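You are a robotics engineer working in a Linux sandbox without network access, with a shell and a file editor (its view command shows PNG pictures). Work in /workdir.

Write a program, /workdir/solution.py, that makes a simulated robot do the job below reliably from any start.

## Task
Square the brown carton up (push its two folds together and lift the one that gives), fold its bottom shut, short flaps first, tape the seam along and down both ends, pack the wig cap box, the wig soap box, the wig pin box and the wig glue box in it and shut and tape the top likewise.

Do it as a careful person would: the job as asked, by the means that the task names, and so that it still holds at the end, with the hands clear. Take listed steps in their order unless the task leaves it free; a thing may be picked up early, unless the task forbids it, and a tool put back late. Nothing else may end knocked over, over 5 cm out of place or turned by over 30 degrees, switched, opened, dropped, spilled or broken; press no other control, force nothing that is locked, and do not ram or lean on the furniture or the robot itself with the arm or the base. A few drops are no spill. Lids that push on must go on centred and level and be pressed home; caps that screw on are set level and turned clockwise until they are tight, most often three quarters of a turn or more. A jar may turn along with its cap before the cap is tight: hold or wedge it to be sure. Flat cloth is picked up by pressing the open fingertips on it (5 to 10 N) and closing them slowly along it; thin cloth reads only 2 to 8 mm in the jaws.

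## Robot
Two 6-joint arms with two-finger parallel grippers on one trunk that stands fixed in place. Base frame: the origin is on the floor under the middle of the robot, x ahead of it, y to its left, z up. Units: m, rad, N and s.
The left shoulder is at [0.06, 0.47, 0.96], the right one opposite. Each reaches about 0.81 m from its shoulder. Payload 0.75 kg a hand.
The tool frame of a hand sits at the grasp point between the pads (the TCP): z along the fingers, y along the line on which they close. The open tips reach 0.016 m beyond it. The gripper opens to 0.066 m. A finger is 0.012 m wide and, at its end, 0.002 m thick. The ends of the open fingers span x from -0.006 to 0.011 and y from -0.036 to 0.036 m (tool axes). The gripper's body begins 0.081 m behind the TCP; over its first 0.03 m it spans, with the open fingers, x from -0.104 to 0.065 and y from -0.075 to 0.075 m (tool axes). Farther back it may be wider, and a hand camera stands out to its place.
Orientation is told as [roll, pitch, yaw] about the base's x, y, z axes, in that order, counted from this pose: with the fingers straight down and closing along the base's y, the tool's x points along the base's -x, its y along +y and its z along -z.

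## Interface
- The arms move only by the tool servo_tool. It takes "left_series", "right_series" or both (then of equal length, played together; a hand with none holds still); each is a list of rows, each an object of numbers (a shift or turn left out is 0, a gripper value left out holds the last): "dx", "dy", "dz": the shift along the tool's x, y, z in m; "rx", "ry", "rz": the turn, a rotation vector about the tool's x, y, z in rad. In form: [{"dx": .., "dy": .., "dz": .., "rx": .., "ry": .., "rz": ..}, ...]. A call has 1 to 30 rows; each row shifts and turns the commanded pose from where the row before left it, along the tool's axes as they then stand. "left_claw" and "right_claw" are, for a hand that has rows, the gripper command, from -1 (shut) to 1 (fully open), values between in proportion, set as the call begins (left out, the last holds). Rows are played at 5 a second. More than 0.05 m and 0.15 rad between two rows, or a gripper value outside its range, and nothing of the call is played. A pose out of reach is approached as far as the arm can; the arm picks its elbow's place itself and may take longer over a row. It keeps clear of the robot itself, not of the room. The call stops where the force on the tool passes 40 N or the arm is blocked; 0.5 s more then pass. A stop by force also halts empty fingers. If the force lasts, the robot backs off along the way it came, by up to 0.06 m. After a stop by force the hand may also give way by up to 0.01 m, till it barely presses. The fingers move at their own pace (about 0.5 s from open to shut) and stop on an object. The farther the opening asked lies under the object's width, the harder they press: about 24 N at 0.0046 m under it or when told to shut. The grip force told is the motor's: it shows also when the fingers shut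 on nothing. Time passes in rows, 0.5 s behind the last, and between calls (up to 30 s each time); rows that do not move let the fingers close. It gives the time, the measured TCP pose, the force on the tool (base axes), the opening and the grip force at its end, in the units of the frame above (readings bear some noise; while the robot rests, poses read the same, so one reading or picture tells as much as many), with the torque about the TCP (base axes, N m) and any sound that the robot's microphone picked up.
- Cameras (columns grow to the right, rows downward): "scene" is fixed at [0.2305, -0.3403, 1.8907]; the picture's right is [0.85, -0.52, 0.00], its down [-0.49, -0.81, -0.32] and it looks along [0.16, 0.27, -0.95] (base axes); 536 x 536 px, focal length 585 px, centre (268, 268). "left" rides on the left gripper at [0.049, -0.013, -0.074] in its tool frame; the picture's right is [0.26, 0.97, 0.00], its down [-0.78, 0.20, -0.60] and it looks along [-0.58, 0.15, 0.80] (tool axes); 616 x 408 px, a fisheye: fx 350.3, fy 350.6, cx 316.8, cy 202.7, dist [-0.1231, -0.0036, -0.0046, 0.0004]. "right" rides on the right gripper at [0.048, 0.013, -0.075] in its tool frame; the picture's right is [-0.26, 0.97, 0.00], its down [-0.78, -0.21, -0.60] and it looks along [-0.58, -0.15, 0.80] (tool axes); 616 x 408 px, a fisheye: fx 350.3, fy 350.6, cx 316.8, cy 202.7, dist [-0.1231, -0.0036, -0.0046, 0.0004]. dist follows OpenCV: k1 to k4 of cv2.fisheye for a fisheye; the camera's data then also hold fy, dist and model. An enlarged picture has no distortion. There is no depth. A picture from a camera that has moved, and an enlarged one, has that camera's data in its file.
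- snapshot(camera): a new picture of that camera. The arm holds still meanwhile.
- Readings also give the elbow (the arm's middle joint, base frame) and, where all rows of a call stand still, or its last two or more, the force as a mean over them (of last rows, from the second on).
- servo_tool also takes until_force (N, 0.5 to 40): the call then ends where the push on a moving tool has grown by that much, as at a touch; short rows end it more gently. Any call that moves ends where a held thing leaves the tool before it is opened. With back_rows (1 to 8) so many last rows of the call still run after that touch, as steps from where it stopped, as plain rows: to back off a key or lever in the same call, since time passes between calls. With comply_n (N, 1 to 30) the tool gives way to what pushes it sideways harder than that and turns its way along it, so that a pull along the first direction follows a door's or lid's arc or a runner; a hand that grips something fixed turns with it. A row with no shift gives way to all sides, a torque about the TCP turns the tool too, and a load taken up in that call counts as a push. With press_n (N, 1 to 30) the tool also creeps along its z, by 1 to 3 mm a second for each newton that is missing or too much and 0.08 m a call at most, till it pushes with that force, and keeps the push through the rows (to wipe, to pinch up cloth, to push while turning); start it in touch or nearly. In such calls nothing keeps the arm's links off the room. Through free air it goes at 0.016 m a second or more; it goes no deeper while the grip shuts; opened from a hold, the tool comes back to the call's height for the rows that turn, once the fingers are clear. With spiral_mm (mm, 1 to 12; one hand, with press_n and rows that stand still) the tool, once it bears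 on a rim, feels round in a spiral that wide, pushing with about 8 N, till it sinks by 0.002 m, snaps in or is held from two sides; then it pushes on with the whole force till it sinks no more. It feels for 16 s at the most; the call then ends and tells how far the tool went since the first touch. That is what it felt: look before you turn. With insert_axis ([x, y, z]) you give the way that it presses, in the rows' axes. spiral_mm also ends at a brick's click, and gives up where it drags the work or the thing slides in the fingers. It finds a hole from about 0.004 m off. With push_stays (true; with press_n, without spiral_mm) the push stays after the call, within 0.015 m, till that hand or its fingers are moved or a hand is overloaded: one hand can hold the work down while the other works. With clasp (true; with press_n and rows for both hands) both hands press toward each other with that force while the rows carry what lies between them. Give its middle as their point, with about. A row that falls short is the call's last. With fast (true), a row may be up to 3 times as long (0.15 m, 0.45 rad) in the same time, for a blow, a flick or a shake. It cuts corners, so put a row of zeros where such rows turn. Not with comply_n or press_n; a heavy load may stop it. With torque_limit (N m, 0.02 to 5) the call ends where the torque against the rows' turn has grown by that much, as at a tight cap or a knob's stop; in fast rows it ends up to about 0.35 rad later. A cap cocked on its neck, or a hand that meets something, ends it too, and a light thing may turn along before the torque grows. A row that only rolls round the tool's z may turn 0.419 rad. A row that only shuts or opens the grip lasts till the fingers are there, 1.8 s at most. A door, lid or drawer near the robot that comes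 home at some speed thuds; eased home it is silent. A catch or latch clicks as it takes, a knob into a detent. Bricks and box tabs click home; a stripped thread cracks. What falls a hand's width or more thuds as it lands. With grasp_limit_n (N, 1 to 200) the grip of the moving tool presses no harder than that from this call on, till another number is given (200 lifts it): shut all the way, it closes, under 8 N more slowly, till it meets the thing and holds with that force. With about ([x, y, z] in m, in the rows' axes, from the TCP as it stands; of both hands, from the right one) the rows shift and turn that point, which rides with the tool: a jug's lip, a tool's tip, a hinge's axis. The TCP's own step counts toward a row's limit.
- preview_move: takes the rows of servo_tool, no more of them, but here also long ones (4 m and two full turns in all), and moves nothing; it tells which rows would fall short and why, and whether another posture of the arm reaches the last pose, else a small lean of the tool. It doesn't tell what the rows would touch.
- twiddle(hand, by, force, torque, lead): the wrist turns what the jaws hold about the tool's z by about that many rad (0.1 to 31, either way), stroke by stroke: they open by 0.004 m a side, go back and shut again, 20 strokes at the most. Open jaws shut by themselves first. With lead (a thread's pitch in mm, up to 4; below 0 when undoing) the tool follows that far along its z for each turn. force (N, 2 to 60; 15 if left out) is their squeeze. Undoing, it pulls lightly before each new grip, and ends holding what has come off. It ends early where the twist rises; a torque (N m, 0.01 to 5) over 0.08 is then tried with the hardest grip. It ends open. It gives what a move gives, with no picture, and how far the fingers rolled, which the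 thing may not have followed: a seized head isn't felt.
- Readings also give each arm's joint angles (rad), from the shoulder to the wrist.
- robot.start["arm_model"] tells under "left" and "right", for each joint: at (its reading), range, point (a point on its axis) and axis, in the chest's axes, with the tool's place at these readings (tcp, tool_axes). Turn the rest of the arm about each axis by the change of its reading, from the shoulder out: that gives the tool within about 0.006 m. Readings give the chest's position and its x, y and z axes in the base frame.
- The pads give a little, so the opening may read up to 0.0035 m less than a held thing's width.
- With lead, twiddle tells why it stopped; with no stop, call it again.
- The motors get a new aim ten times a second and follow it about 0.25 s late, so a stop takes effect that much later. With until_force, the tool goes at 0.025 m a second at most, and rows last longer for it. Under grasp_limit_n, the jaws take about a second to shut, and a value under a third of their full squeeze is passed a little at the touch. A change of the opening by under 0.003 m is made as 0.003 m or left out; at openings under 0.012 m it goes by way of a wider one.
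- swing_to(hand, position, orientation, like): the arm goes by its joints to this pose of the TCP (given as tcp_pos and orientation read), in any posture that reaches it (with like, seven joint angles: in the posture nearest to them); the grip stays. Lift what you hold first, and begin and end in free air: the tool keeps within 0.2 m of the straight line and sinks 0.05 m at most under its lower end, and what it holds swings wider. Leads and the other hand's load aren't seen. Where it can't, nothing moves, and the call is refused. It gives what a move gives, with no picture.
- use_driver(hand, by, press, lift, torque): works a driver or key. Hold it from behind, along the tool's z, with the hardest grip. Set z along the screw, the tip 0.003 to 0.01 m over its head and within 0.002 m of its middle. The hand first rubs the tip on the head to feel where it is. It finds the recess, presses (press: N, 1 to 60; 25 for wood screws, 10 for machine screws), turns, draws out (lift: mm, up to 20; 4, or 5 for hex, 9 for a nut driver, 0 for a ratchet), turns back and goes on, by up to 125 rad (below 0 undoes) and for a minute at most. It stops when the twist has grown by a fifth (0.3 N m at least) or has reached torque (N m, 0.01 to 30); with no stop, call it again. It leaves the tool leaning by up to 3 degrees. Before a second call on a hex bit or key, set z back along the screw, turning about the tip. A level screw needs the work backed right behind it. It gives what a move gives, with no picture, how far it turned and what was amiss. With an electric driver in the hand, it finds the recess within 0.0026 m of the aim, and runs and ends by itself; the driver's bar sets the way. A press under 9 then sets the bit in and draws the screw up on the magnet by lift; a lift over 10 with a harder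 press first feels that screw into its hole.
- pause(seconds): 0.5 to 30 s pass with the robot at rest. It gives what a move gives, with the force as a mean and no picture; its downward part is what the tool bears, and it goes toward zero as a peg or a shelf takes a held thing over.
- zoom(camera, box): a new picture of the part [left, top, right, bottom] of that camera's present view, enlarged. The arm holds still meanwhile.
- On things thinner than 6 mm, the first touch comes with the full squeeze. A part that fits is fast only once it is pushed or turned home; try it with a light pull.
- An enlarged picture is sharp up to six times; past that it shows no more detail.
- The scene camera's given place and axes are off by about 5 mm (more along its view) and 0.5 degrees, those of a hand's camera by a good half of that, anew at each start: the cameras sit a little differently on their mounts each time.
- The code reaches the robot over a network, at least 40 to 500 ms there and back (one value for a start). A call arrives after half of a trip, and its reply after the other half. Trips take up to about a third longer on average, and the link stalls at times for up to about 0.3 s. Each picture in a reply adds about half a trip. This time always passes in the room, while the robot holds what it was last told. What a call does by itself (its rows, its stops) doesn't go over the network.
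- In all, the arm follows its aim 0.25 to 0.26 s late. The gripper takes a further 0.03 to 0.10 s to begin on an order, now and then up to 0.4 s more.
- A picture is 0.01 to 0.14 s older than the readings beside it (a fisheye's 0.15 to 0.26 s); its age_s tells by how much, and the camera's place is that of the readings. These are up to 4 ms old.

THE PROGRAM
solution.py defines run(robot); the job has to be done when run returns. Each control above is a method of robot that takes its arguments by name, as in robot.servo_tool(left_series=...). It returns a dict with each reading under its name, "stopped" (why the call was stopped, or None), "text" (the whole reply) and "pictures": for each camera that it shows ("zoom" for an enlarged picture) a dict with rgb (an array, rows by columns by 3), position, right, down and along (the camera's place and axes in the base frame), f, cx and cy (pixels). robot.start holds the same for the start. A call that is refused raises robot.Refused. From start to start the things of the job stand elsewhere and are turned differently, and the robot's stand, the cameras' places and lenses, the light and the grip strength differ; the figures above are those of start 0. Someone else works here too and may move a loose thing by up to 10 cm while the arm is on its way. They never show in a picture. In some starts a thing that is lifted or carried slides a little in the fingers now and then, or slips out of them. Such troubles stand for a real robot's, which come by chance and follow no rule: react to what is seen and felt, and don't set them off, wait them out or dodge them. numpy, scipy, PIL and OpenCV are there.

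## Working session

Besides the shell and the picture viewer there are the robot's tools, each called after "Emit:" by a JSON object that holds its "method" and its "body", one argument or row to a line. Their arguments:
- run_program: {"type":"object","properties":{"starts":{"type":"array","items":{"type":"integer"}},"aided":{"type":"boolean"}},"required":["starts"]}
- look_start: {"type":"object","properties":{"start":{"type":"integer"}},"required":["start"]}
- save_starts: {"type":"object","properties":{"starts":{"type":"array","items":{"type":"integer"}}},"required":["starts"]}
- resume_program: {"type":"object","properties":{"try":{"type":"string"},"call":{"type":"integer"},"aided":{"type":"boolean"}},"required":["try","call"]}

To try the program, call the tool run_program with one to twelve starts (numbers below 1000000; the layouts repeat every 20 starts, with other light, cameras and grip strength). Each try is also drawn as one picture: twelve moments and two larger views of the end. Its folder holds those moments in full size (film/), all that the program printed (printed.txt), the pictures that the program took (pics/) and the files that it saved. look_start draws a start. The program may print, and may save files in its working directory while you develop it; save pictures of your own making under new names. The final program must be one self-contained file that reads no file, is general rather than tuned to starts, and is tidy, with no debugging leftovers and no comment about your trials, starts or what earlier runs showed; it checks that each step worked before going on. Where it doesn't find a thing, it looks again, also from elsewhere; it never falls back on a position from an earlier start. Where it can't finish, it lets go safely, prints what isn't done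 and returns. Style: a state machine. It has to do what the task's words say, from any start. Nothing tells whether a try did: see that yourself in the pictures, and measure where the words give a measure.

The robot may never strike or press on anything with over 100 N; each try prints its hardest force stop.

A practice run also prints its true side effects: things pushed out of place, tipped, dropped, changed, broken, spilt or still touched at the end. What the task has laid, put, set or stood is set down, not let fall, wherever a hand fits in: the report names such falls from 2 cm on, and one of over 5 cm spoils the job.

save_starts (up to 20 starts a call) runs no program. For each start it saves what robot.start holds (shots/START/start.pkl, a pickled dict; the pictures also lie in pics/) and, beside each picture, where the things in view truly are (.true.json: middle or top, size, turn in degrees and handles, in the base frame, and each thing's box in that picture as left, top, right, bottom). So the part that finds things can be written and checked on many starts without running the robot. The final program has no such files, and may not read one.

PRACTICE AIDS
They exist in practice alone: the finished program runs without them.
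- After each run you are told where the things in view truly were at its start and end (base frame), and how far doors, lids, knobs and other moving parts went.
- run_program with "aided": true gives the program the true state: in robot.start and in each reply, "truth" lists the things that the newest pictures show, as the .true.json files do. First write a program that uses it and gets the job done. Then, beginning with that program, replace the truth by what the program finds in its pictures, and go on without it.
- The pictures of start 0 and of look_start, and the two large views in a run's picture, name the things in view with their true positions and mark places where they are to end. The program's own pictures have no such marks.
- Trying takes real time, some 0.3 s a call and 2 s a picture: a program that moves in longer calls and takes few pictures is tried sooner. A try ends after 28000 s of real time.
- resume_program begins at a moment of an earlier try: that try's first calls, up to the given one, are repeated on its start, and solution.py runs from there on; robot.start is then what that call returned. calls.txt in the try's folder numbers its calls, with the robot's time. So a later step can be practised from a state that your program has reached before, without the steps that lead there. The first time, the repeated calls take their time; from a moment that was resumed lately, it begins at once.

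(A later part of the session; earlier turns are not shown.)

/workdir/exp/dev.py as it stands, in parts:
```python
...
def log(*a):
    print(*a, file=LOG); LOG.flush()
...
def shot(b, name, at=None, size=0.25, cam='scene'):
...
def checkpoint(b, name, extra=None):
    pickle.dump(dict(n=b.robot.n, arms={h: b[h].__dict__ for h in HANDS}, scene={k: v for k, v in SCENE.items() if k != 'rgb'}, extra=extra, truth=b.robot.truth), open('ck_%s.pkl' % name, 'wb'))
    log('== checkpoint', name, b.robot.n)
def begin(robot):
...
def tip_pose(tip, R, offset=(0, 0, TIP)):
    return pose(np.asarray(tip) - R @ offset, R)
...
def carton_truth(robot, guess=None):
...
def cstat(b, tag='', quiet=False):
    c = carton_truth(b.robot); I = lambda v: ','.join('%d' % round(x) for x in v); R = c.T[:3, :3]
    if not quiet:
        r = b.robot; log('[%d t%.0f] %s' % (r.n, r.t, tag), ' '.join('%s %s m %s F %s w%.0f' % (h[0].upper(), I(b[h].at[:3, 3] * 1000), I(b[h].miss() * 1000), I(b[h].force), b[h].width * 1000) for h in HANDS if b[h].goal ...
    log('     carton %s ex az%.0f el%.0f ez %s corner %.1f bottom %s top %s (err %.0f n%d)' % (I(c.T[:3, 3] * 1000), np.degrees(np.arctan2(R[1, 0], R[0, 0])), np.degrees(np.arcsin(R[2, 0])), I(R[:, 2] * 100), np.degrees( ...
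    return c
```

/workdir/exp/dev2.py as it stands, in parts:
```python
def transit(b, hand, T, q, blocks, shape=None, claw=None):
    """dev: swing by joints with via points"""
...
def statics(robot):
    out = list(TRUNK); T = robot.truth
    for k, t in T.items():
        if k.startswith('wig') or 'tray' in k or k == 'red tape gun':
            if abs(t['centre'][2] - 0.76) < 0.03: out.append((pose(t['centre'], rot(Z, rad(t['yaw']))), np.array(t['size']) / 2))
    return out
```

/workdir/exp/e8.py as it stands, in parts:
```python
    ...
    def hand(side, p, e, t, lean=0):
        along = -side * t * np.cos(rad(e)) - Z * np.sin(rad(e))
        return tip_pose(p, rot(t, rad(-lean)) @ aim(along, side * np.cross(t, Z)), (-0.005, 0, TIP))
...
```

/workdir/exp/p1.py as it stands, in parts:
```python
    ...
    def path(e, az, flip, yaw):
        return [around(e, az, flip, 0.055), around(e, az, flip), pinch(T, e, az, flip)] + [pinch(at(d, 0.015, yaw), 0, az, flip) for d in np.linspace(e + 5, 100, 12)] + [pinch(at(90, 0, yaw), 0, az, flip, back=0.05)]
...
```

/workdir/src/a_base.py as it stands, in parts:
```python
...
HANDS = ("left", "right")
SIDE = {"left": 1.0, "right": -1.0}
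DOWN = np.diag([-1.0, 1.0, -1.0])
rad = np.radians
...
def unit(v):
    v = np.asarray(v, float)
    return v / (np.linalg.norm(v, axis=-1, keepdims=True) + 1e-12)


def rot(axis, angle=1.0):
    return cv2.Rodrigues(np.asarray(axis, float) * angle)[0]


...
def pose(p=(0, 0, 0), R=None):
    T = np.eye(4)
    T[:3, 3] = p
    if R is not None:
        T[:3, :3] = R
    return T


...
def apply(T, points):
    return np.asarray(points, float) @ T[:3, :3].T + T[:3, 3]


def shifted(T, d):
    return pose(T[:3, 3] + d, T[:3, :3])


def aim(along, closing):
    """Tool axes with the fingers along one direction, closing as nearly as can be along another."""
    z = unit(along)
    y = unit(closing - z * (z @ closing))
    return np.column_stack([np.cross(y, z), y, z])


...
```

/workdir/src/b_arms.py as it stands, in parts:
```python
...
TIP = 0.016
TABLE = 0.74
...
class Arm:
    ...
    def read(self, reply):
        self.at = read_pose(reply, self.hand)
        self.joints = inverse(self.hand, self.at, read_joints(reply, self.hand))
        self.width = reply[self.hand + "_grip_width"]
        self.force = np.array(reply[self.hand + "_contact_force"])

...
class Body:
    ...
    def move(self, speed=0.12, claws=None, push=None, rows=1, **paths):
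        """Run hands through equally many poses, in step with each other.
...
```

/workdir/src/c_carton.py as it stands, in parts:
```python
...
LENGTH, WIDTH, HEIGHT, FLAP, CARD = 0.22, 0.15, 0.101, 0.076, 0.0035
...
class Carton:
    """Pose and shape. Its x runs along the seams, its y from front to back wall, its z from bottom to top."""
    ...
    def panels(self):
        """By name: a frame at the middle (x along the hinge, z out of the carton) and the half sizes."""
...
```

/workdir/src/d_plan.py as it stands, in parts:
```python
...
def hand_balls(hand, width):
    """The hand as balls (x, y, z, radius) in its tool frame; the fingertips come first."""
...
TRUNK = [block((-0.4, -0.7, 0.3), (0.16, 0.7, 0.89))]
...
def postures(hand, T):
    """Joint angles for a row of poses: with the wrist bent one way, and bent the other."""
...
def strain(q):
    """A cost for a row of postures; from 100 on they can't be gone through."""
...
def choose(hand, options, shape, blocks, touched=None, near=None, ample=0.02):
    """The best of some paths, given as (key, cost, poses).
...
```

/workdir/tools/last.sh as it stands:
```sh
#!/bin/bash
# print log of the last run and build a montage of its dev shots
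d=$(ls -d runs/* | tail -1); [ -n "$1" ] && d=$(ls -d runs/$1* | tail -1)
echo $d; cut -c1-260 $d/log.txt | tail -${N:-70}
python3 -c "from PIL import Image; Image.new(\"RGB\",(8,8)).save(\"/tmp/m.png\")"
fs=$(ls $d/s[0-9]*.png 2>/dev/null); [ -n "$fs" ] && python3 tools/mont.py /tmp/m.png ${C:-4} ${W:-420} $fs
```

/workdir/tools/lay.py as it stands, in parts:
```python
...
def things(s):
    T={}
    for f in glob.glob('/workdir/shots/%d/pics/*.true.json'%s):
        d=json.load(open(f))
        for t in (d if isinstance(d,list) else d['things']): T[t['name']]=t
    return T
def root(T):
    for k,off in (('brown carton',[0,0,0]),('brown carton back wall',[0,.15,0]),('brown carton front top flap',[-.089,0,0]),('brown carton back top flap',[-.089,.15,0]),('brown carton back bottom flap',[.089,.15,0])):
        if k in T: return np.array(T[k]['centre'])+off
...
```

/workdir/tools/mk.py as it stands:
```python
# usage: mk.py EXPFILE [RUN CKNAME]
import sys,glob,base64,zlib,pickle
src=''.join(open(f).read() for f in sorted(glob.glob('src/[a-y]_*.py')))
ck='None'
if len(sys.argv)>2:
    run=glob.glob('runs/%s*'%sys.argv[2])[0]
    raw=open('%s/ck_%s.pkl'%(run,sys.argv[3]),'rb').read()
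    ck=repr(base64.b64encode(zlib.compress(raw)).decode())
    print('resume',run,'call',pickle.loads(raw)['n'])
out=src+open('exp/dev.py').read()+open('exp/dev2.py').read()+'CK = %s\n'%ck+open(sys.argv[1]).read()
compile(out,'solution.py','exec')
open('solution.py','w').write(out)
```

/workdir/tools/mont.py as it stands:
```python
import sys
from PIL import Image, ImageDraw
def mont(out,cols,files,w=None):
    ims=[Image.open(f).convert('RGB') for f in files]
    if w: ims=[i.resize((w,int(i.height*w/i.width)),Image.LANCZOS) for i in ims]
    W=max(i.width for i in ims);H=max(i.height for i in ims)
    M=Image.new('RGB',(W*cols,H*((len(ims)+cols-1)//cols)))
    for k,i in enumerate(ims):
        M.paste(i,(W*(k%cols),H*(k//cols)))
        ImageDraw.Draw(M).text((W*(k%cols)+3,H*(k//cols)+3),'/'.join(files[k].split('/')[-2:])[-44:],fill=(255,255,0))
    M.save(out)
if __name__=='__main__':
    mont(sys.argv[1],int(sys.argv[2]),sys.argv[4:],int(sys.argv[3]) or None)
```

```bash
cd /workdir; N=45 C=2 W=600 tools/last.sh
```

```text
runs/041_start9
[87 t161]  L 379,222,1021 m 0,0,0 F -1,-1,-10 w0 R 386,-34,1020 m 1,2,0 F 16,18,4 w0
     carton 385,96,866 ex az93 el-0 ez 0,0,-100 corner 87.4 bottom 0,74,-8,79 top 1,0,1,0 (err 1 n10)
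left -1 1.4553281953308261 0.18797659124954624 [-0.4478  0.6176  0.8569 -0.7504  1.4893  0.9654] [-0.6019  0.3256  1.7828 -0.8904  0.7531  1.5049] [-0.0377  0.7422 -0.6691]
right 1 0.7119105908984125 0.12306470067417684 [ 1.1641  0.3338  1.3203  0.1847  0.7338 -0.6469] [ 0.9375  0.6884  1.1596  0.6359  0.7924 -1.023 ] [ 0.0377 -0.7422 -0.6691]
   transit left gap 47 1 [-0.45  0.62  0.86 -0.75  1.49  0.97]
   transit right gap 51 2 [ 1.16  0.33  1.32  0.18  0.73 -0.65]
[93 t170] long 0 L 470,109,985 m 3,2,1 F 23,-9,1 w0 R 298,85,983 m -4,1,-1 F -12,-19,-4 w0
     carton 382,98,866 ex az94 el-0 ez 0,0,-100 corner 88.3 bottom 4,74,-1,79 top 1,0,1,0 (err 1 n10)
[94 t171] long 30 L 457,118,987 m 19,13,8 F 32,-4,4 w0 R 307,94,986 m -24,9,7 F -27,-25,2 w0
     carton 386,106,866 ex az94 el-0 ez 0,0,-100 corner 89.5 bottom 9,74,12,79 top 0,0,1,0 (err 1 n10)
  .. call 95 servo_tool ['stopped in row 3 (right hand): the force on the tool passed its limit at 40 N (the readings are from after the stop); the commanded pose is now the measured one']
```

```bash
cd /workdir
cat > exp/f3.py <<'EOF'
def on_flap(K, wall, end, deg, r, off=0.0, s=0.0):
    k = Carton(K.T, K.corner, np.full(8, rad(deg))); P, h = k.panels()[wall, end]
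    return apply(P, [s, r - FLAP / 2, CARD / 2 + off])
def run(robot):
    b, T0 = begin(robot); robot = b.robot
    robot.snapshot(camera='scene'); carton_truth(robot, T0); k = cstat(b); T = k.T; t = unit(T[:3, 0] * [1, 1, 0]); n = np.cross(Z, t)
    S = statics(robot); P = k.panels()
    def tool(h, deg, flip, tilt, s, off=0.002):
        lean = rad(np.interp(deg, (0, 90, 130, 160), (35, 20, 8, 0))); o = SIDE[h] * t; r = np.interp(deg, (90, 130), (0.055, 0.042))
        return tip_pose(on_flap(k, h, 'bottom', deg, r, off) - s * n, rot(t, rad(-tilt)) @ aim(-Z * np.cos(lean) - o * np.sin(lean), flip * t))
    ways = {}
    for h in HANDS:
        opts = [((f, tilt, s), (s / 0.04) ** 2, [shifted(tool(h, 60, f, tilt, s, off=0.02), 0.02 * Z)] + [tool(h, d, f, tilt, s) for d in range(60, 161, 10)]) for f in (1, -1) for tilt in (-10, 0, 10, 20, 30) for s in (-0.015, 0, 0.015, 0.03, 0.045)]
        w = ways[h] = choose(h, opts, hand_balls(h, 0), S + [P['front', 'bottom'], P['back', 'bottom']], None, b[h].joints)
        log(h, w.key, w.cost, w.gap, w.q[0], w.q[-1])
    for h in HANDS: transit(b, h, ways[h].path[0], ways[h].q[0], S + list(P.values()))
    def go(a, c):
        b.move(0.06, **{h: [tool(h, d, *ways[h].key) for d in np.linspace(a, c, 4)[1:]] for h in HANDS}); cstat(b, 'short %d' % c)
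    robot.snapshot(camera='scene')
    go(60, 120); go(120, 135); go(135, 145); go(145, 155); go(155, 165)
    shot(b, 's', k.T[:3, 3] + 0.05 * Z, 0.25); robot.snapshot(camera='scene')
    go(165, 60); go(60, 160)
    robot.pause(seconds=15); cstat(b)
    go(160, 60); go(60, 160)
    robot.pause(seconds=30); cstat(b)
    go(160, 60)
    b.move(**{h: shifted(b[h].goal, 0.07 * Z + 0.06 * SIDE[h] * t) for h in HANDS})
    robot.pause(seconds=10); k = cstat(b)
    shot(b, 's', k.T[:3, 3] + 0.05 * Z, 0.25); robot.snapshot(camera='scene')
    checkpoint(b, 'short', k.T)
EOF
python3 tools/mk.py exp/f3.py 039 short
```

```text
resume runs/039_start9 call 86
```

Emit:
{"method": "resume_program", "body": {
  "try": "039_start9",
  "call": 86,
  "aided": true
}}

```text
start 9: the program ran to its end; ended at 247 s after 22 calls; force stops 0; side effects: none; picture: runs/042_start9/film.png
truly, at the start (base frame, m): brown carton middle [0.4, 0.165, 0.742], turned -90.0 degrees; wig cap box middle [0.278, -0.202, 0.761], turned -97.0 degrees; brown carton inside top [0.355, 0.165, 0.818], turned -90.0 degrees; wig soap box middle [0.364, -0.209, 0.76], turned -95.0 degrees; wig pin box middle [0.446, -0.216, 0.758], turned -94.0 degrees; wig glue box middle [0.517, -0.222, 0.759], turned -92.0 degrees; brown carton left bottom flap middle [0.315, 0.2, 0.748], turned to 0.0 degrees (shut 90.0, open 0.0); brown carton front bottom flap middle [0.311, 0.165, 0.742], turned to 0.0 degrees (shut 90.0, open 0.0); brown carton left wall middle [0.4, 0.2, 0.748], turned to 2.0 degrees (shut 90.0, open 0.0); brown carton back bottom flap middle [0.311, 0.015, 0.751], turned to 0.0 degrees (shut 90.0, open 0.0); order tray middle [0.398, -0.212, 0.745], turned -95.0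 degrees; brown carton back wall middle [0.4, 0.015, 0.751], turned to 178.0 degrees (shut 90.0, open 0.0); brown carton left top flap middle [0.485, 0.2, 0.748], turned to 0.0 degrees (shut 90.0, open 0.0); brown carton front top flap middle [0.489, 0.165, 0.742], turned to 0.0 degrees (shut 90.0, open 0.0); brown carton back top flap middle [0.489, 0.015, 0.751], turned to 0.0 degrees (shut 90.0, open 0.0); red tape gun middle [0.401, 0.418, 0.773], turned -4.0 degrees
truly, at the end (base frame, m): brown carton middle [0.307, 0.097, 0.866], turned -87.0 degrees; wig cap box middle [0.278, -0.202, 0.761], turned -97.0 degrees; brown carton inside top [0.384, 0.101, 0.911], turned -87.0 degrees; wig soap box middle [0.364, -0.209, 0.76], turned -95.0 degrees; wig pin box middle [0.446, -0.216, 0.758], turned -94.0 degrees; wig glue box middle [0.517, -0.222, 0.759], turned -92.0 degrees; brown carton right bottom flap middle [0.389, 0.024, 0.907], turned to 99.2 degrees (shut 90.0, open 0.0); brown carton left bottom flap middle [0.379, 0.172, 0.907], turned to 99.0 degrees (shut 90.0, open 0.0); brown carton back bottom flap middle [0.466, 0.099, 0.955], turned to -8.4 degrees (shut 90.0, open 0.0); brown carton right wall middle [0.39, -0.014, 0.866], turned to 87.4 degrees (shut 90.0, open 0.0); brown carton left wall middle [0.378, 0.21, 0.866], turned to 87.4 degrees (shut 90.0, open 0.0); brown carton front bottom flap middle [0.307, 0.097, 0.955], turned to -0.3 degrees (shut 90.0, open 0.0); brown carton back wall middle [0.461, 0.098, 0.866], turned to 92.6 degrees (shut 90.0, open 0.0); brown carton right top flap middle [0.39, -0.014, 0.782], turned to 0.0 degrees (shut 90.0, open 0.0); brown carton left top flap middle [0.378, 0.21, 0.782], turned to -0.0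 degrees (shut 90.0, open 0.0); brown carton back top flap middle [0.461, 0.098, 0.778], turned to 0.1 degrees (shut 90.0, open 0.0)
truly, parts that move: brown carton left bottom flap turns from 90 (shut) to 0 (open) degrees: 0 at the start, 0 to 154.1 on the way, 99 at the end; brown carton front bottom flap turns from 90 (shut) to 0 (open) degrees: 0 at the start, -0.3 to 0 on the way, -0.3 at the end; brown carton left wall turns from 90 (shut) to 0 (open) degrees: 2 at the start, 2 to 87.4 on the way, 87.4 at the end; brown carton back bottom flap turns from 90 (shut) to 0 (open) degrees: 0 at the start, -8.4 to 0 on the way, -8.4 at the end; brown carton back wall turns from 90 (shut) to 0 (open) degrees: 178 at the start, 92.5 to 178 on the way, 92.6 at the end; brown carton left top flap turns from 90 (shut) to 0 (open) degrees: 0 at the start, 0 to 0 on the way, -0 at the end; brown carton front top flap turns from 90 (shut) to 0 (open) degrees: 0 at the start, 0 to 0.6 on the way, 0.6 at the end; brown carton back top flap turns from 90 (shut) to 0 (open) degrees: 0 at the start, -0.4 to 0.7 on the way, 0.1 at the end
```

```bash
cd /workdir; N=45 C=2 W=600 tools/last.sh
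```

```text
runs/042_start9
[87 t161]  L 379,222,1021 m 0,0,0 F -1,-1,-10 w0 R 386,-34,1020 m 1,2,0 F 16,18,4 w0
     carton 385,96,866 ex az93 el-0 ez 0,0,-100 corner 87.4 bottom 0,74,-8,79 top 1,0,1,0 (err 1 n10)
left (1, 20, 0.045) 1.4807703870014568 0.02064911437900445 [-0.6211  0.0495  1.8364 -0.208   0.7307 -0.4759] [-0.7712  0.2985  1.7993  0.3459  0.8313 -1.0292]
right (1, 20, 0.045) 3.188039165159961 0.021662862380910183 [0.9052 0.5472 1.0943 0.0537 0.9507 0.7574] [ 1.0011  0.8269  0.8801 -0.2986  1.2403  1.0202]
   transit left gap 36 1 [-0.62  0.05  1.84 -0.21  0.73 -0.48]
   transit right gap 33 1 [0.91 0.55 1.09 0.05 0.95 0.76]
[91 t170] short 120 L 419,168,912 m 0,-3,3 F -10,8,0 w0 R 428,26,911 m -1,2,2 F -16,-22,-1 w0
     carton 385,96,866 ex az93 el0 ez 0,0,-100 corner 87.4 bottom 0,117,-8,118 top 1,0,1,0 (err 1 n10)
[92 t171] short 135 L 419,174,905 m 0,-4,3 F -8,7,2 w0 R 428,20,905 m -1,3,4 F -9,-15,0 w0
     carton 385,96,866 ex az93 el0 ez 0,0,-100 corner 87.4 bottom 0,131,-8,128 top 1,0,1,0 (err 1 n10)
[93 t172] short 145 L 419,179,899 m 0,-4,3 F -8,8,2 w0 R 428,14,899 m -2,2,3 F -14,-23,0 w0
     carton 385,96,866 ex az93 el0 ez 0,0,-100 corner 87.4 bottom 0,142,-8,138 top 1,0,0,0 (err 1 n10)
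[94 t173] short 155 L 419,185,895 m 1,-4,3 F -9,9,2 w0 R 427,10,895 m -2,3,3 F -15,-23,0 w0
     carton 385,96,866 ex az93 el0 ez 0,0,-100 corner 87.4 bottom 0,152,-8,146 top 1,0,0,0 (err 1 n10)
[95 t174] short 165 L 419,185,894 m 0,-9,5 F 4,-11,9 w0 R 427,6,892 m -3,5,3 F 16,29,6 w0
     carton 384,96,866 ex az93 el0 ez 0,0,-100 corner 87.3 bottom 0,154,-8,152 top 1,0,0,0 (err 1 n10)
[98 t177] short 60 L 419,171,958 m 0,1,1 F 12,-11,-1 w0 R 431,24,958 m 1,-1,0 F 17,23,1 w0
     carton 384,98,866 ex az93 el-0 ez 0,0,-100 corner 87.4 bottom 0,93,-8,93 top 1,0,0,0 (err 1 n10)
[99 t180] short 160 L 419,187,895 m 0,-4,5 F -9,8,2 w0 R 428,6,893 m -1,3,3 F -15,-23,0 w0
     carton 384,97,866 ex az93 el0 ez 0,0,-100 corner 87.4 bottom 0,154,-8,153 top 1,0,0,0 (err 1 n10)
[100 t196]  L 419,187,895 m 0,-4,5 F -9,8,2 w0 R 428,6,893 m -1,3,3 F -15,-23,0 w0
     carton 384,97,866 ex az93 el-0 ez 0,0,-100 corner 87.4 bottom 0,154,-8,152 top 1,0,0,0 (err 1 n10)
[101 t198] short 60 L 419,169,959 m 0,-1,1 F 11,-11,-2 w0 R 430,25,958 m 0,0,1 F 17,23,2 w0
     carton 384,98,866 ex az93 el-0 ez 0,0,-100 corner 87.4 bottom 0,98,-8,98 top 1,0,0,0 (err 1 n10)
[102 t201] short 160 L 419,187,894 m 1,-4,4 F -10,8,1 w0 R 428,7,893 m -2,3,3 F -14,-22,0 w0
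     carton 384,98,866 ex az93 el-0 ez 0,0,-100 corner 87.4 bottom 0,154,-8,153 top 1,0,0,0 (err 1 n10)
[103 t232]  L 419,187,894 m 1,-4,4 F -10,8,1 w0 R 428,7,893 m -2,3,3 F -14,-22,0 w0
     carton 384,97,866 ex az93 el-0 ez 0,0,-100 corner 87.4 bottom 0,154,-8,153 top 1,0,0,0 (err 1 n10)
[104 t234] short 60 L 420,170,958 m 1,0,0 F 12,-10,-2 w0 R 431,25,958 m 1,0,0 F 17,24,3 w0
     carton 384,98,866 ex az93 el-0 ez 0,0,-100 corner 87.4 bottom 0,99,-8,99 top 1,0,0,0 (err 1 n10)
[106 t246]  L 415,229,1028 m -1,-1,1 F 0,-2,-8 w0 R 434,-35,1027 m 1,0,0 F 16,18,4 w0
     carton 384,98,866 ex az93 el-0 ez 0,0,-100 corner 87.4 bottom 0,99,-8,99 top 1,0,0,0 (err 1 n10)
== checkpoint short 108
```

```bash
cd /workdir
python3 tools/mk.py exp/f2.py 042 short
```

```text
resume runs/042_start9 call 108
```

Emit:
{"method": "resume_program", "body": {
  "try": "042_start9",
  "call": 108,
  "aided": true
}}

```text
start 9: the program ran to its end; ended at 312 s after 24 calls; force stops 0; side effects: none; picture: runs/043_start9/film.png
truly, at the start (base frame, m): brown carton middle [0.4, 0.165, 0.742], turned -90.0 degrees; wig cap box middle [0.278, -0.202, 0.761], turned -97.0 degrees; brown carton inside top [0.355, 0.165, 0.818], turned -90.0 degrees; wig soap box middle [0.364, -0.209, 0.76], turned -95.0 degrees; wig pin box middle [0.446, -0.216, 0.758], turned -94.0 degrees; wig glue box middle [0.517, -0.222, 0.759], turned -92.0 degrees; brown carton left bottom flap middle [0.315, 0.2, 0.748], turned to 0.0 degrees (shut 90.0, open 0.0); brown carton front bottom flap middle [0.311, 0.165, 0.742], turned to 0.0 degrees (shut 90.0, open 0.0); brown carton left wall middle [0.4, 0.2, 0.748], turned to 2.0 degrees (shut 90.0, open 0.0); brown carton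 back bottom flap middle [0.311, 0.015, 0.751], turned to 0.0 degrees (shut 90.0, open 0.0); order tray middle [0.398, -0.212, 0.745], turned -95.0 degrees; brown carton back wall middle [0.4, 0.015, 0.751], turned to 178.0 degrees (shut 90.0, open 0.0); brown carton left top flap middle [0.485, 0.2, 0.748], turned to 0.0 degrees (shut 90.0, open 0.0); brown carton front top flap middle [0.489, 0.165, 0.742], turned to 0.0 degrees (shut 90.0, open 0.0); brown carton back top flap middle [0.489, 0.015, 0.751], turned to 0.0 degrees (shut 90.0, open 0.0); red tape gun middle [0.401, 0.418, 0.773], turned -4.0 degrees
truly, at the end (base frame, m): brown carton middle [0.312, 0.094, 0.866], turned -85.0 degrees; wig cap box middle [0.278, -0.202, 0.761], turned -97.0 degrees; brown carton inside top [0.388, 0.1, 0.911], turned -85.0 degrees; wig soap box middle [0.364, -0.209, 0.76], turned -95.0 degrees; wig pin box middle [0.446, -0.216, 0.758], turned -94.0 degrees; wig glue box middle [0.517, -0.222, 0.759], turned -92.0 degrees; brown carton front bottom flap middle [0.342, 0.097, 0.94], turned to 53.3 degrees (shut 90.0, open 0.0); brown carton back bottom flap middle [0.435, 0.102, 0.94], turned to 53.3 degrees (shut 90.0, open 0.0); brown carton right bottom flap middle [0.395, 0.026, 0.911], turned to 92.9 degrees (shut 90.0, open 0.0); brown carton left bottom flap middle [0.382, 0.173, 0.911], turned to 93.7 degrees (shut 90.0, open 0.0); brown carton right wall middle [0.398, -0.012, 0.866], turned to 89.0 degrees (shut 90.0, open 0.0); brown carton left wall middle [0.379, 0.211, 0.866], turned to 89.0 degrees (shut 90.0, open 0.0); brown carton back wall middle [0.465, 0.104, 0.866], turned to 91.0 degrees (shut 90.0, open 0.0); brown carton right top flap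 middle [0.397, -0.012, 0.782], turned to 0.0 degrees (shut 90.0, open 0.0); brown carton front top flap middle [0.311, 0.094, 0.778], turned to -0.5 degrees (shut 90.0, open 0.0); brown carton left top flap middle [0.379, 0.211, 0.782], turned to -0.0 degrees (shut 90.0, open 0.0)
truly, parts that move: brown carton left bottom flap turns from 90 (shut) to 0 (open) degrees: 0 at the start, 0 to 154.1 on the way, 93.7 at the end; brown carton front bottom flap turns from 90 (shut) to 0 (open) degrees: 0 at the start, -0.3 to 90.5 on the way, 53.3 at the end; brown carton left wall turns from 90 (shut) to 0 (open) degrees: 2 at the start, 2 to 89 on the way, 89 at the end; brown carton back bottom flap turns from 90 (shut) to 0 (open) degrees: 0 at the start, -8.4 to 90.5 on the way, 53.3 at the end; brown carton back wall turns from 90 (shut) to 0 (open) degrees: 178 at the start, 91 to 178 on the way, 91 at the end; brown carton left top flap turns from 90 (shut) to 0 (open) degrees: 0 at the start, 0 to 0 on the way, -0 at the end; brown carton front top flap turns from 90 (shut) to 0 (open) degrees: 0 at the start, -6.7 to 1.1 on the way, -0.5 at the end; brown carton back top flap turns from 90 (shut) to 0 (open) degrees: 0 at the start, -0.4 to 8.7 on the way, 2.1 at the end
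```

```bash
cd /workdir; N=45 C=2 W=600 tools/last.sh
```

```text
runs/043_start9
[109 t247]  L 415,229,1028 m -1,-1,1 F 0,-2,-8 w0 R 434,-35,1027 m 1,0,0 F 16,18,4 w0
     carton 384,98,866 ex az93 el-0 ez 0,0,-100 corner 87.4 bottom 0,99,-8,99 top 1,0,0,0 (err 1 n10)
left -1 1.4539308477951374 0.18721816312068693 [-0.4444  0.6068  0.8752 -0.751   1.4849  0.9716] [-0.5987  0.3198  1.7921 -0.8934  0.7518  1.5099] [-0.0391  0.7421 -0.6691]
right 1 0.5088378995784634 0.12263759086825764 [ 1.1668  0.3396  1.3124  0.1834  0.7358 -0.6451] [ 0.9406  0.6944  1.149   0.6326  0.7954 -1.0179] [ 0.0391 -0.7421 -0.6691]
   transit left gap 49 2 [-0.44  0.61  0.88 -0.75  1.48  0.97]
   transit right gap 41 1 [ 1.17  0.34  1.31  0.18  0.74 -0.65]
[115 t255] long 0 L 469,111,986 m 2,1,2 F 24,-9,0 w0 R 296,87,982 m -5,1,-2 F -13,-20,-3 w0
     carton 380,98,866 ex az94 el-0 ez 0,0,-100 corner 87.4 bottom 4,99,-2,99 top 1,0,0,0 (err 1 n10)
[116 t257] long 30 L 443,112,985 m 6,4,6 F 22,-7,2 w0 R 320,91,982 m -11,4,3 F -17,-19,-1 w0
     carton 383,101,866 ex az95 el0 ez 0,0,-100 corner 87.4 bottom 21,99,19,99 top 1,0,1,0 (err 1 n10)
[117 t258] long 60 L 421,111,971 m 6,4,11 F 18,-6,4 w0 R 342,96,972 m -12,7,12 F -19,-18,3 w0
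     carton 387,102,866 ex az95 el0 ez 0,0,-100 corner 87.4 bottom 46,99,46,99 top -1,0,3,0 (err 1 n10)
[118 t259] long 90 L 408,106,945 m 4,0,12 F 14,-5,5 w0 R 356,97,946 m -7,7,14 F -16,-14,4 w0
     carton 387,102,866 ex az95 el0 ez 0,0,-100 corner 87.4 bottom 86,99,75,99 top -1,0,3,0 (err 1 n10)
[119 t260] long 100 L 408,104,930 m 4,-2,8 F 3,1,13 w0 R 361,96,942 m -2,7,20 F 9,15,18 w0
     carton 391,102,866 ex az95 el0 ez 0,0,-100 corner 87.4 bottom 90,99,90,98 top -4,0,6,0 (err 1 n10)
[120 t261] long 110 L 412,104,930 m 5,-2,17 F 0,1,18 w0 R 364,96,942 m 2,7,29 F 11,15,21 w0
     carton 394,102,866 ex az95 el0 ez 0,0,-100 corner 87.4 bottom 90,99,90,98 top -7,0,9,0 (err 1 n10)
[124 t264] long 40 L 428,108,973 m -1,0,-1 F -16,8,-4 w0 R 339,89,974 m 0,1,0 F 15,21,0 w0
     carton 387,99,866 ex az95 el-0 ez 0,0,-100 corner 88.9 bottom 50,94,50,93 top 0,0,2,0 (err 1 n10)
[125 t266] long 105 L 411,106,931 m 6,0,13 F 6,1,16 w0 R 364,95,942 m 1,5,24 F 3,2,18 w0
     carton 393,101,866 ex az95 el-0 ez 0,0,-100 corner 88.0 bottom 90,94,90,93 top -4,0,7,0 (err 1 n10)
[126 t297]  L 411,106,931 m 6,0,13 F 6,1,16 w0 R 364,95,942 m 1,5,24 F 3,2,18 w0
     carton 394,101,866 ex az95 el-0 ez 0,0,-100 corner 87.8 bottom 90,94,90,93 top -4,0,7,0 (err 1 n10)
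[127 t299] long 40 L 429,107,972 m 0,0,-2 F -16,8,-2 w0 R 340,89,975 m 1,1,1 F 15,21,1 w0
     carton 388,99,866 ex az95 el-0 ez 0,0,-100 corner 89.0 bottom 53,94,53,93 top 0,0,2,0 (err 1 n10)
[129 t311]  L 426,168,1024 m 0,0,0 F 16,-8,1 w0 R 344,29,1024 m 2,1,0 F 12,18,2 w0
     carton 388,99,866 ex az95 el0 ez 0,0,-100 corner 89.0 bottom 53,94,53,93 top 0,0,2,0 (err 1 n10)
== checkpoint long 132
```

```bash
cd /workdir
cat tools/lay.py; cat exp/g2.py; python3 - <<'EOF'
import sys; sys.path.insert(0,'/workdir/tools')
from lay import *
for s in range(20):
    T=things(s); r=root(T)
    g=T.get('red tape gun'); o=T.get('order tray')
    print(s, r, g and (g['centre'][:2],g['yaw']), o and (o['centre'][:2],o['yaw']), [k for k in T if 'tray' in k or 'card' in k])
EOF
```

```text
import json,glob,pickle,numpy as np
def things(s):
    T={}
    for f in glob.glob('/workdir/shots/%d/pics/*.true.json'%s):
        d=json.load(open(f))
        for t in (d if isinstance(d,list) else d['things']): T[t['name']]=t
    return T
def root(T):
    for k,off in (('brown carton',[0,0,0]),('brown carton back wall',[0,.15,0]),('brown carton front top flap',[-.089,0,0]),('brown carton back top flap',[-.089,.15,0]),('brown carton back bottom flap',[.089,.15,0])):
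        if k in T: return np.array(T[k]['centre'])+off
if __name__=='__main__':
  for s in range(20):
    T=things(s); c=root(T)
    g=T.get('red tape gun'); bx=[T[k] for k in T if k.startswith('wig')]
    print(s, c[:2].round(3), 'gun',(np.array(g['centre'])-c)[:2].round(3),g['yaw'], ' '.join('%s(%d,%d,%d)'%(b['name'][4],*((np.array(b['centre'])-c)[:2]*1000),int(b['yaw'])) for b in sorted(bx,key=lambda b:b['centre'][0])), [(k,((np.array(T[k]['centre'])-c)[:2]*1000).round().tolist(),T[k]['yaw']) for k in T if 'carton' not in k and 'wig' not in k and 'gun' not in k and 'packing' not in k])
def run(robot):
    b, _ = begin(robot); robot = b.robot
    like = np.array([0, 0, 1.5, 0, 1.5, 0])
    G = gun_truth(robot)
    H = pose([-0.09, -0.0175, 0.0], DOWN)
    b.swing('left', shifted(G @ H, 0.15 * Z), like)
    b.swing('right', pose([0.35, -0.35, 1.0], DOWN), like)
    b.move(left=shifted(G @ H, 0.04 * Z)); b.move(0.05, left=G @ H); b.settle('left')
    b.grip(left=0.0); gstat(b, 'gripped')
    for dz in (0.08, 0.16, 0.20, 0.23, 0.26, 0.32):
        b.move(0.08, left=shifted(G @ H, dz * Z + 0.25 * dz * X)); gstat(b, 'lift %g' % dz)
    shot(b, 'lifted', cam='left'); shot(b, 'lifted', G[:3, 3] + 0.15 * Z, 0.25)
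    top = b['left'].goal
    for lim in (12, 8, 6):
        b.grip(rows=8, limit=lim, left=0.0); gstat(b, 'limit %d' % lim)
    b.grip(rows=4, limit=200, left=0.0); gstat(b, 'firm')
    shot(b, 'hang', cam='left'); shot(b, 'hang', G[:3, 3] + 0.15 * Z, 0.25)
    checkpoint(b, 'hang', (G, H))
    top = pose([0.42, 0.25, 1.08], DOWN)
    b.move(left=top); gstat(b, 'over')
    for a in (-20, -45, -70, 0, 20, 45, 0):
        b.move(left=pose(top[:3, 3], rot(X, rad(a)) @ DOWN)); gstat(b, 'roll %d' % a)
0 [0.5   0.165 0.751] ([0.501, 0.411], 3.0) None ['packing tray']
1 [0.35  0.165 0.742] None ([0.353, -0.261], -88.0) ['order tray']
2 [0.5   0.065 0.742] ([0.505, 0.308], -1.0) ([0.503, -0.343], -76.0) ['order tray']
3 [0.5   0.265 0.742] None ([0.506, -0.087], -90.0) ['order tray']
4 [0.45  0.215 0.742] ([0.455, 0.478], -8.0) ([0.462, -0.174], -78.0) ['order tray']
5 [0.45  0.165 0.751] None ([0.462, -0.251], -93.0) ['order tray']
6 [0.35  0.265 0.742] ([0.362, 0.507], -2.0) ([0.339, -0.111], -88.0) ['packing tray', 'order tray']
7 [0.45  0.165 0.742] None ([0.445, -0.244], -96.0) ['order tray']
8 [0.45  0.215 0.751] ([0.458, 0.477], -8.0) ([0.453, -0.193], -78.0) ['packing tray', 'order tray']
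9 [0.4   0.165 0.742] ([0.401, 0.418], -4.0) ([0.398, -0.212], -95.0) ['order tray']
10 [0.34  0.193 0.751] None ([0.362, -0.189], -94.0) ['order tray']
11 [0.5   0.215 0.751] None None []
12 [0.4   0.165 0.742] ([0.416, 0.395], 0.0) ([0.421, -0.219], -107.0) ['order tray']
13 [0.348 0.165 0.751] None None []
14 [0.5   0.115 0.742] None ([0.498, -0.243], -87.0) ['order tray']
15 [0.5   0.115 0.742] None ([0.5, -0.312], -93.0) ['order tray']
16 [0.4   0.215 0.742] None ([0.412, -0.176], -79.0) ['order tray']
17 [0.35  0.165 0.742] ([0.355, 0.399], -1.0) ([0.349, -0.254], -100.0) ['order tray']
18 [0.5   0.115 0.742] ([0.509, 0.39], 2.0) ([0.522, -0.229], -84.0) ['order tray']
19 [0.35  0.165 0.751] ([0.359, 0.444], -11.0) ([0.374, -0.255], -88.0) ['order tray']
```

```bash
cd /workdir; cat > /tmp/study.py <<'EOF'
import glob
src=''.join(open(f).read() for f in sorted(glob.glob('/workdir/src/[a-y]_*.py')))
exec(src)
np.set_printoptions(precision=2,suppress=True,linewidth=200)
ROLLER=np.array([0.1415,-0.0505,0.003])
def hold(P,gx=-0.095): return pose([gx,-0.0175,0.0], rot(Y,rad(-P))@DOWN)
def gun(p,lean,t):
    c,s=np.cos(rad(90-lean)),np.sin(rad(90-lean)); x,y=-(c*t+s*Z),c*Z-s*t
    R=np.column_stack([x,y,np.cross(x,y)]); return pose(p-R@ROLLER,R)
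def path(c,az,top,P):
    t=-np.array([np.cos(rad(az)),np.sin(rad(az)),0]); m=np.array([c[0],c[1],top]); e=0.1135+0.012
    pts=[(-e,-0.045,0),(-e,0,0),(-0.1135,0.012,5),(-0.05,0.012,10),(0,0.012,20),(0.05,0.012,35),(0.1135,0.012,50),(e,0,52),(e,-0.05,52),(e,-0.05,35)]
    return [gun(m+s*t+z*Z,l,t)@hold(P) for s,z,l in pts]
print(hold(140)[:3,:3])
for c in ((0.33,0.1),(0.38,0.1),(0.38,0.2),(0.44,0.02),(0.44,0.1),(0.44,0.16),(0.44,0.28)):
  for top in (0.9205,0.848):
    print(c,top,end=': ')
    for az in (15,30,45,60,75):
        print(' az%d'%az,end=' ')
        for P in (90,115,130,145,160):
            T=np.array(path(c,az,top,P)); print('%3.0f'%min(strain(q) for q in postures('left',T)),end='')
    print()
EOF
python3 /tmp/study.py
```

```text
[[ 0.77  0.    0.64]
 [ 0.    1.    0.  ]
 [-0.64  0.    0.77]]
(0.33, 0.1) 0.9205:  az15 213122  0  0191 az30 202  3  0  0126 az45 309218166  1  1 az60 433326260199129 az75 560448371295228
(0.33, 0.1) 0.848:  az15 168  0  0111244 az30 177  0  0  0290 az45 275191114  1283 az60 392293233180111 az75 514410339270209
(0.38, 0.1) 0.9205:  az15 256181  5  0190 az30 219113  0  0  2 az45 306211159  0  2 az60 441327257195120 az75 587461378299230
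(0.38, 0.1) 0.848:  az15 206  5  0135207 az30 174  0  0  0249 az45 272185  4  1282 az60 401293230177139 az75 540422346274212
(0.38, 0.2) 0.9205:  az15 203142  1  0170 az30 177  1  0  0176 az45 186  2  0  0130 az60 275196136  0104 az75 381289230176  5
(0.38, 0.2) 0.848:  az15 160  0  0143159 az30   5  0  0  1268 az45 162  0  0  0289 az60 243170  2  1266 az75 343258205158110
(0.44, 0.02) 0.9205:  az15 388278221175135 az30 333224170  2  2 az45 451315241179  4 az60 648484386300232 az75 858680564454358
(0.44, 0.02) 0.848:  az15 327229181116197 az30 276180  3  0211 az45 410282215161180 az60 598443353275214 az75 801632524423335
(0.44, 0.1) 0.9205:  az15 320233187131241 az30 276187108  0155 az45 310209155  0  2 az60 461334261197120 az75 629486396311240
(0.44, 0.1) 0.848:  az15 264188143135123 az30 224124  0  1239 az45 276183  4  0249 az60 419301234178298 az75 580446362286221
(0.44, 0.16) 0.9205:  az15 281209169  4272 az30 245169  2  0192 az45 229150  0  0119 az60 351248190  5  2 az75 492372297229174
(0.44, 0.16) 0.848:  az15 229166  3120153 az30 196  2  0110235 az45 200  2  0  0292 az60 315220167  2281 az75 449337268208161
(0.44, 0.28) 0.9205:  az15 232183154147286 az30 207151  1  0149 az45 179  1  0  0168 az60 197  3  0  0126 az75 291208160  1  1
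(0.44, 0.28) 0.848:  az15 184109  1216249 az30 162  0  0146143 az45   5  0  0  1263 az60 172  0  0  0289 az75 258182  5  1263
```

```bash
cd /workdir; cat > /tmp/study2.py <<'EOF'
import glob,time
src=''.join(open(f).read() for f in sorted(glob.glob('/workdir/src/[a-y]_*.py')))
exec(src)
np.set_printoptions(precision=2,suppress=True,linewidth=200)
hinge = np.array([0, WIDTH / 2 + CARD / 2, -HEIGHT / 2])
pts = np.array([apply(P, np.array([[i, j, 0] for i in (-1, 1) for j in (-1, 1)]) * h) for P, h in Carton(pose()).panels().values()]).reshape(-1, 3)
def study(c,goal,hand,azg):
    T=pose([c[0],c[1],0.819],np.column_stack([Y,Z,X])); t=Y
    def axes(e, az, flip): return rot(X, rad(e)) @ rot(Y, rad(-az)) @ aim(Z, flip * Y)
    def pinch(K, e, az, flip, s, depth=0.026, back=0.0):
        R = axes(e, az, flip); p = hinge +s*X+ rot(X, rad(e)) @ [0, 0, -(FLAP - depth)]
        return K @ pose(p - (back+TIP) * R[:, 2], R)
    def around(e, az, flip, s, back=0.0):
        R = axes(e, az, flip); edge = hinge - FLAP * Z+s*X
        return T @ pose(edge + rot(X, rad(e)) @ [0, 0.06 / 2 - 0.014, 0.03] - (back+TIP) * R[:, 2], R)
    def at(deg, lift):
        u=min(deg / 90, 1)
        R = rot(Z, rad(azg-90) * u) @ rot(t, rad(deg)) @ T[:3, :3]; p = T[:3, 3] + u * np.r_[np.array(goal)-c,0]; p[2] = TABLE + 0.0017 - (pts @ R[2]).min() + lift
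        return pose(p, R)
    def path(e, az, flip,s):
        return [around(e, az, flip,s, 0.055), around(e, az, flip,s), pinch(T, e, az, flip,s)] + [pinch(K, 0, az, flip,s) for K in tr[e]] + [pinch(at(90, 0), 0, az, flip,s, back=0.05)]
    tr={e:[at(d, 0.015) for d in np.linspace(e + 5, 92, 10)] for e in (10,20,30,40)}
    opts = [((e, az, flip,s), ((e - 15) / 20) ** 2 + (az / 45) ** 2+(s/0.05)**2, path(e, az, flip,s)) for e in (10, 20, 30,40) for az in (-45,-30,-15,0, 15, 30, 45) for flip in (1, -1) for s in (-0.04,0,0.04)]
    P = Carton(T).panels(); others = [v for n, v in P.items() if n != ('back', 'bottom')]
    w = choose(hand, opts, hand_balls(hand, 0.05), TRUNK, [others] * 2 + [[]] * 12, None, ample=0.015)
    return '%s %s %.0f g%.0f'%(hand[0],w.key,w.cost,w.gap*1000)
for c,goal in (((0.35,0.1),(0.38,0.1)),((0.35,0.2),(0.38,0.16)),((0.4,0.09),(0.38,0.1)),((0.5,0.0),(0.44,0.02)),((0.5,0.2),(0.44,0.16)),((0.45,0.15),(0.40,0.12))):
    print(c,goal,[study(np.array(c),goal,h,a) for a in (90,40) for h in HANDS])
EOF
python3 /tmp/study2.py
```

```text
(0.35, 0.1) (0.38, 0.1) ['l (40, 0, 1, 0.04) 10 g3', 'r (30, -45, -1, -0.04) 37 g-14', 'l (40, 0, 1, 0) 179 g3', 'r (40, -30, -1, -0.04) 23 g-8']
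(0.35, 0.2) (0.38, 0.16) ['l (40, 0, 1, 0.04) 7 g3', 'r (40, -45, -1, -0.04) 196 g-13', 'l (40, 0, 1, 0) 10 g3', 'r (40, -45, -1, -0.04) 32 g-13']
(0.4, 0.09) (0.38, 0.1) ['l (30, 15, 1, 0) 1 g12', 'r (10, -45, -1, -0.04) 8 g7', 'l (40, -45, -1, 0.04) 166 g18', 'r (40, -30, -1, -0.04) 3 g20']
(0.5, 0.0) (0.44, 0.02) ['l (10, 30, 1, 0.04) 7 g20', 'r (10, -30, -1, -0.04) 161 g20', 'l (10, 45, 1, -0.04) 276 g28', 'r (10, -30, -1, -0.04) 1 g20']
(0.5, 0.2) (0.44, 0.16) ['l (20, 15, 1, 0.04) 2 g37', 'r (20, -45, -1, -0.04) 213 g14', 'l (20, -45, -1, 0.04) 9 g38', 'r (20, -45, -1, -0.04) 133 g14']
(0.45, 0.15) (0.4, 0.12) ['l (10, 15, 1, 0) 1 g15', 'r (20, -45, -1, -0.04) 156 g14', 'l (10, -45, -1, 0.04) 157 g18', 'r (20, -45, -1, -0.04) 2 g14']
```

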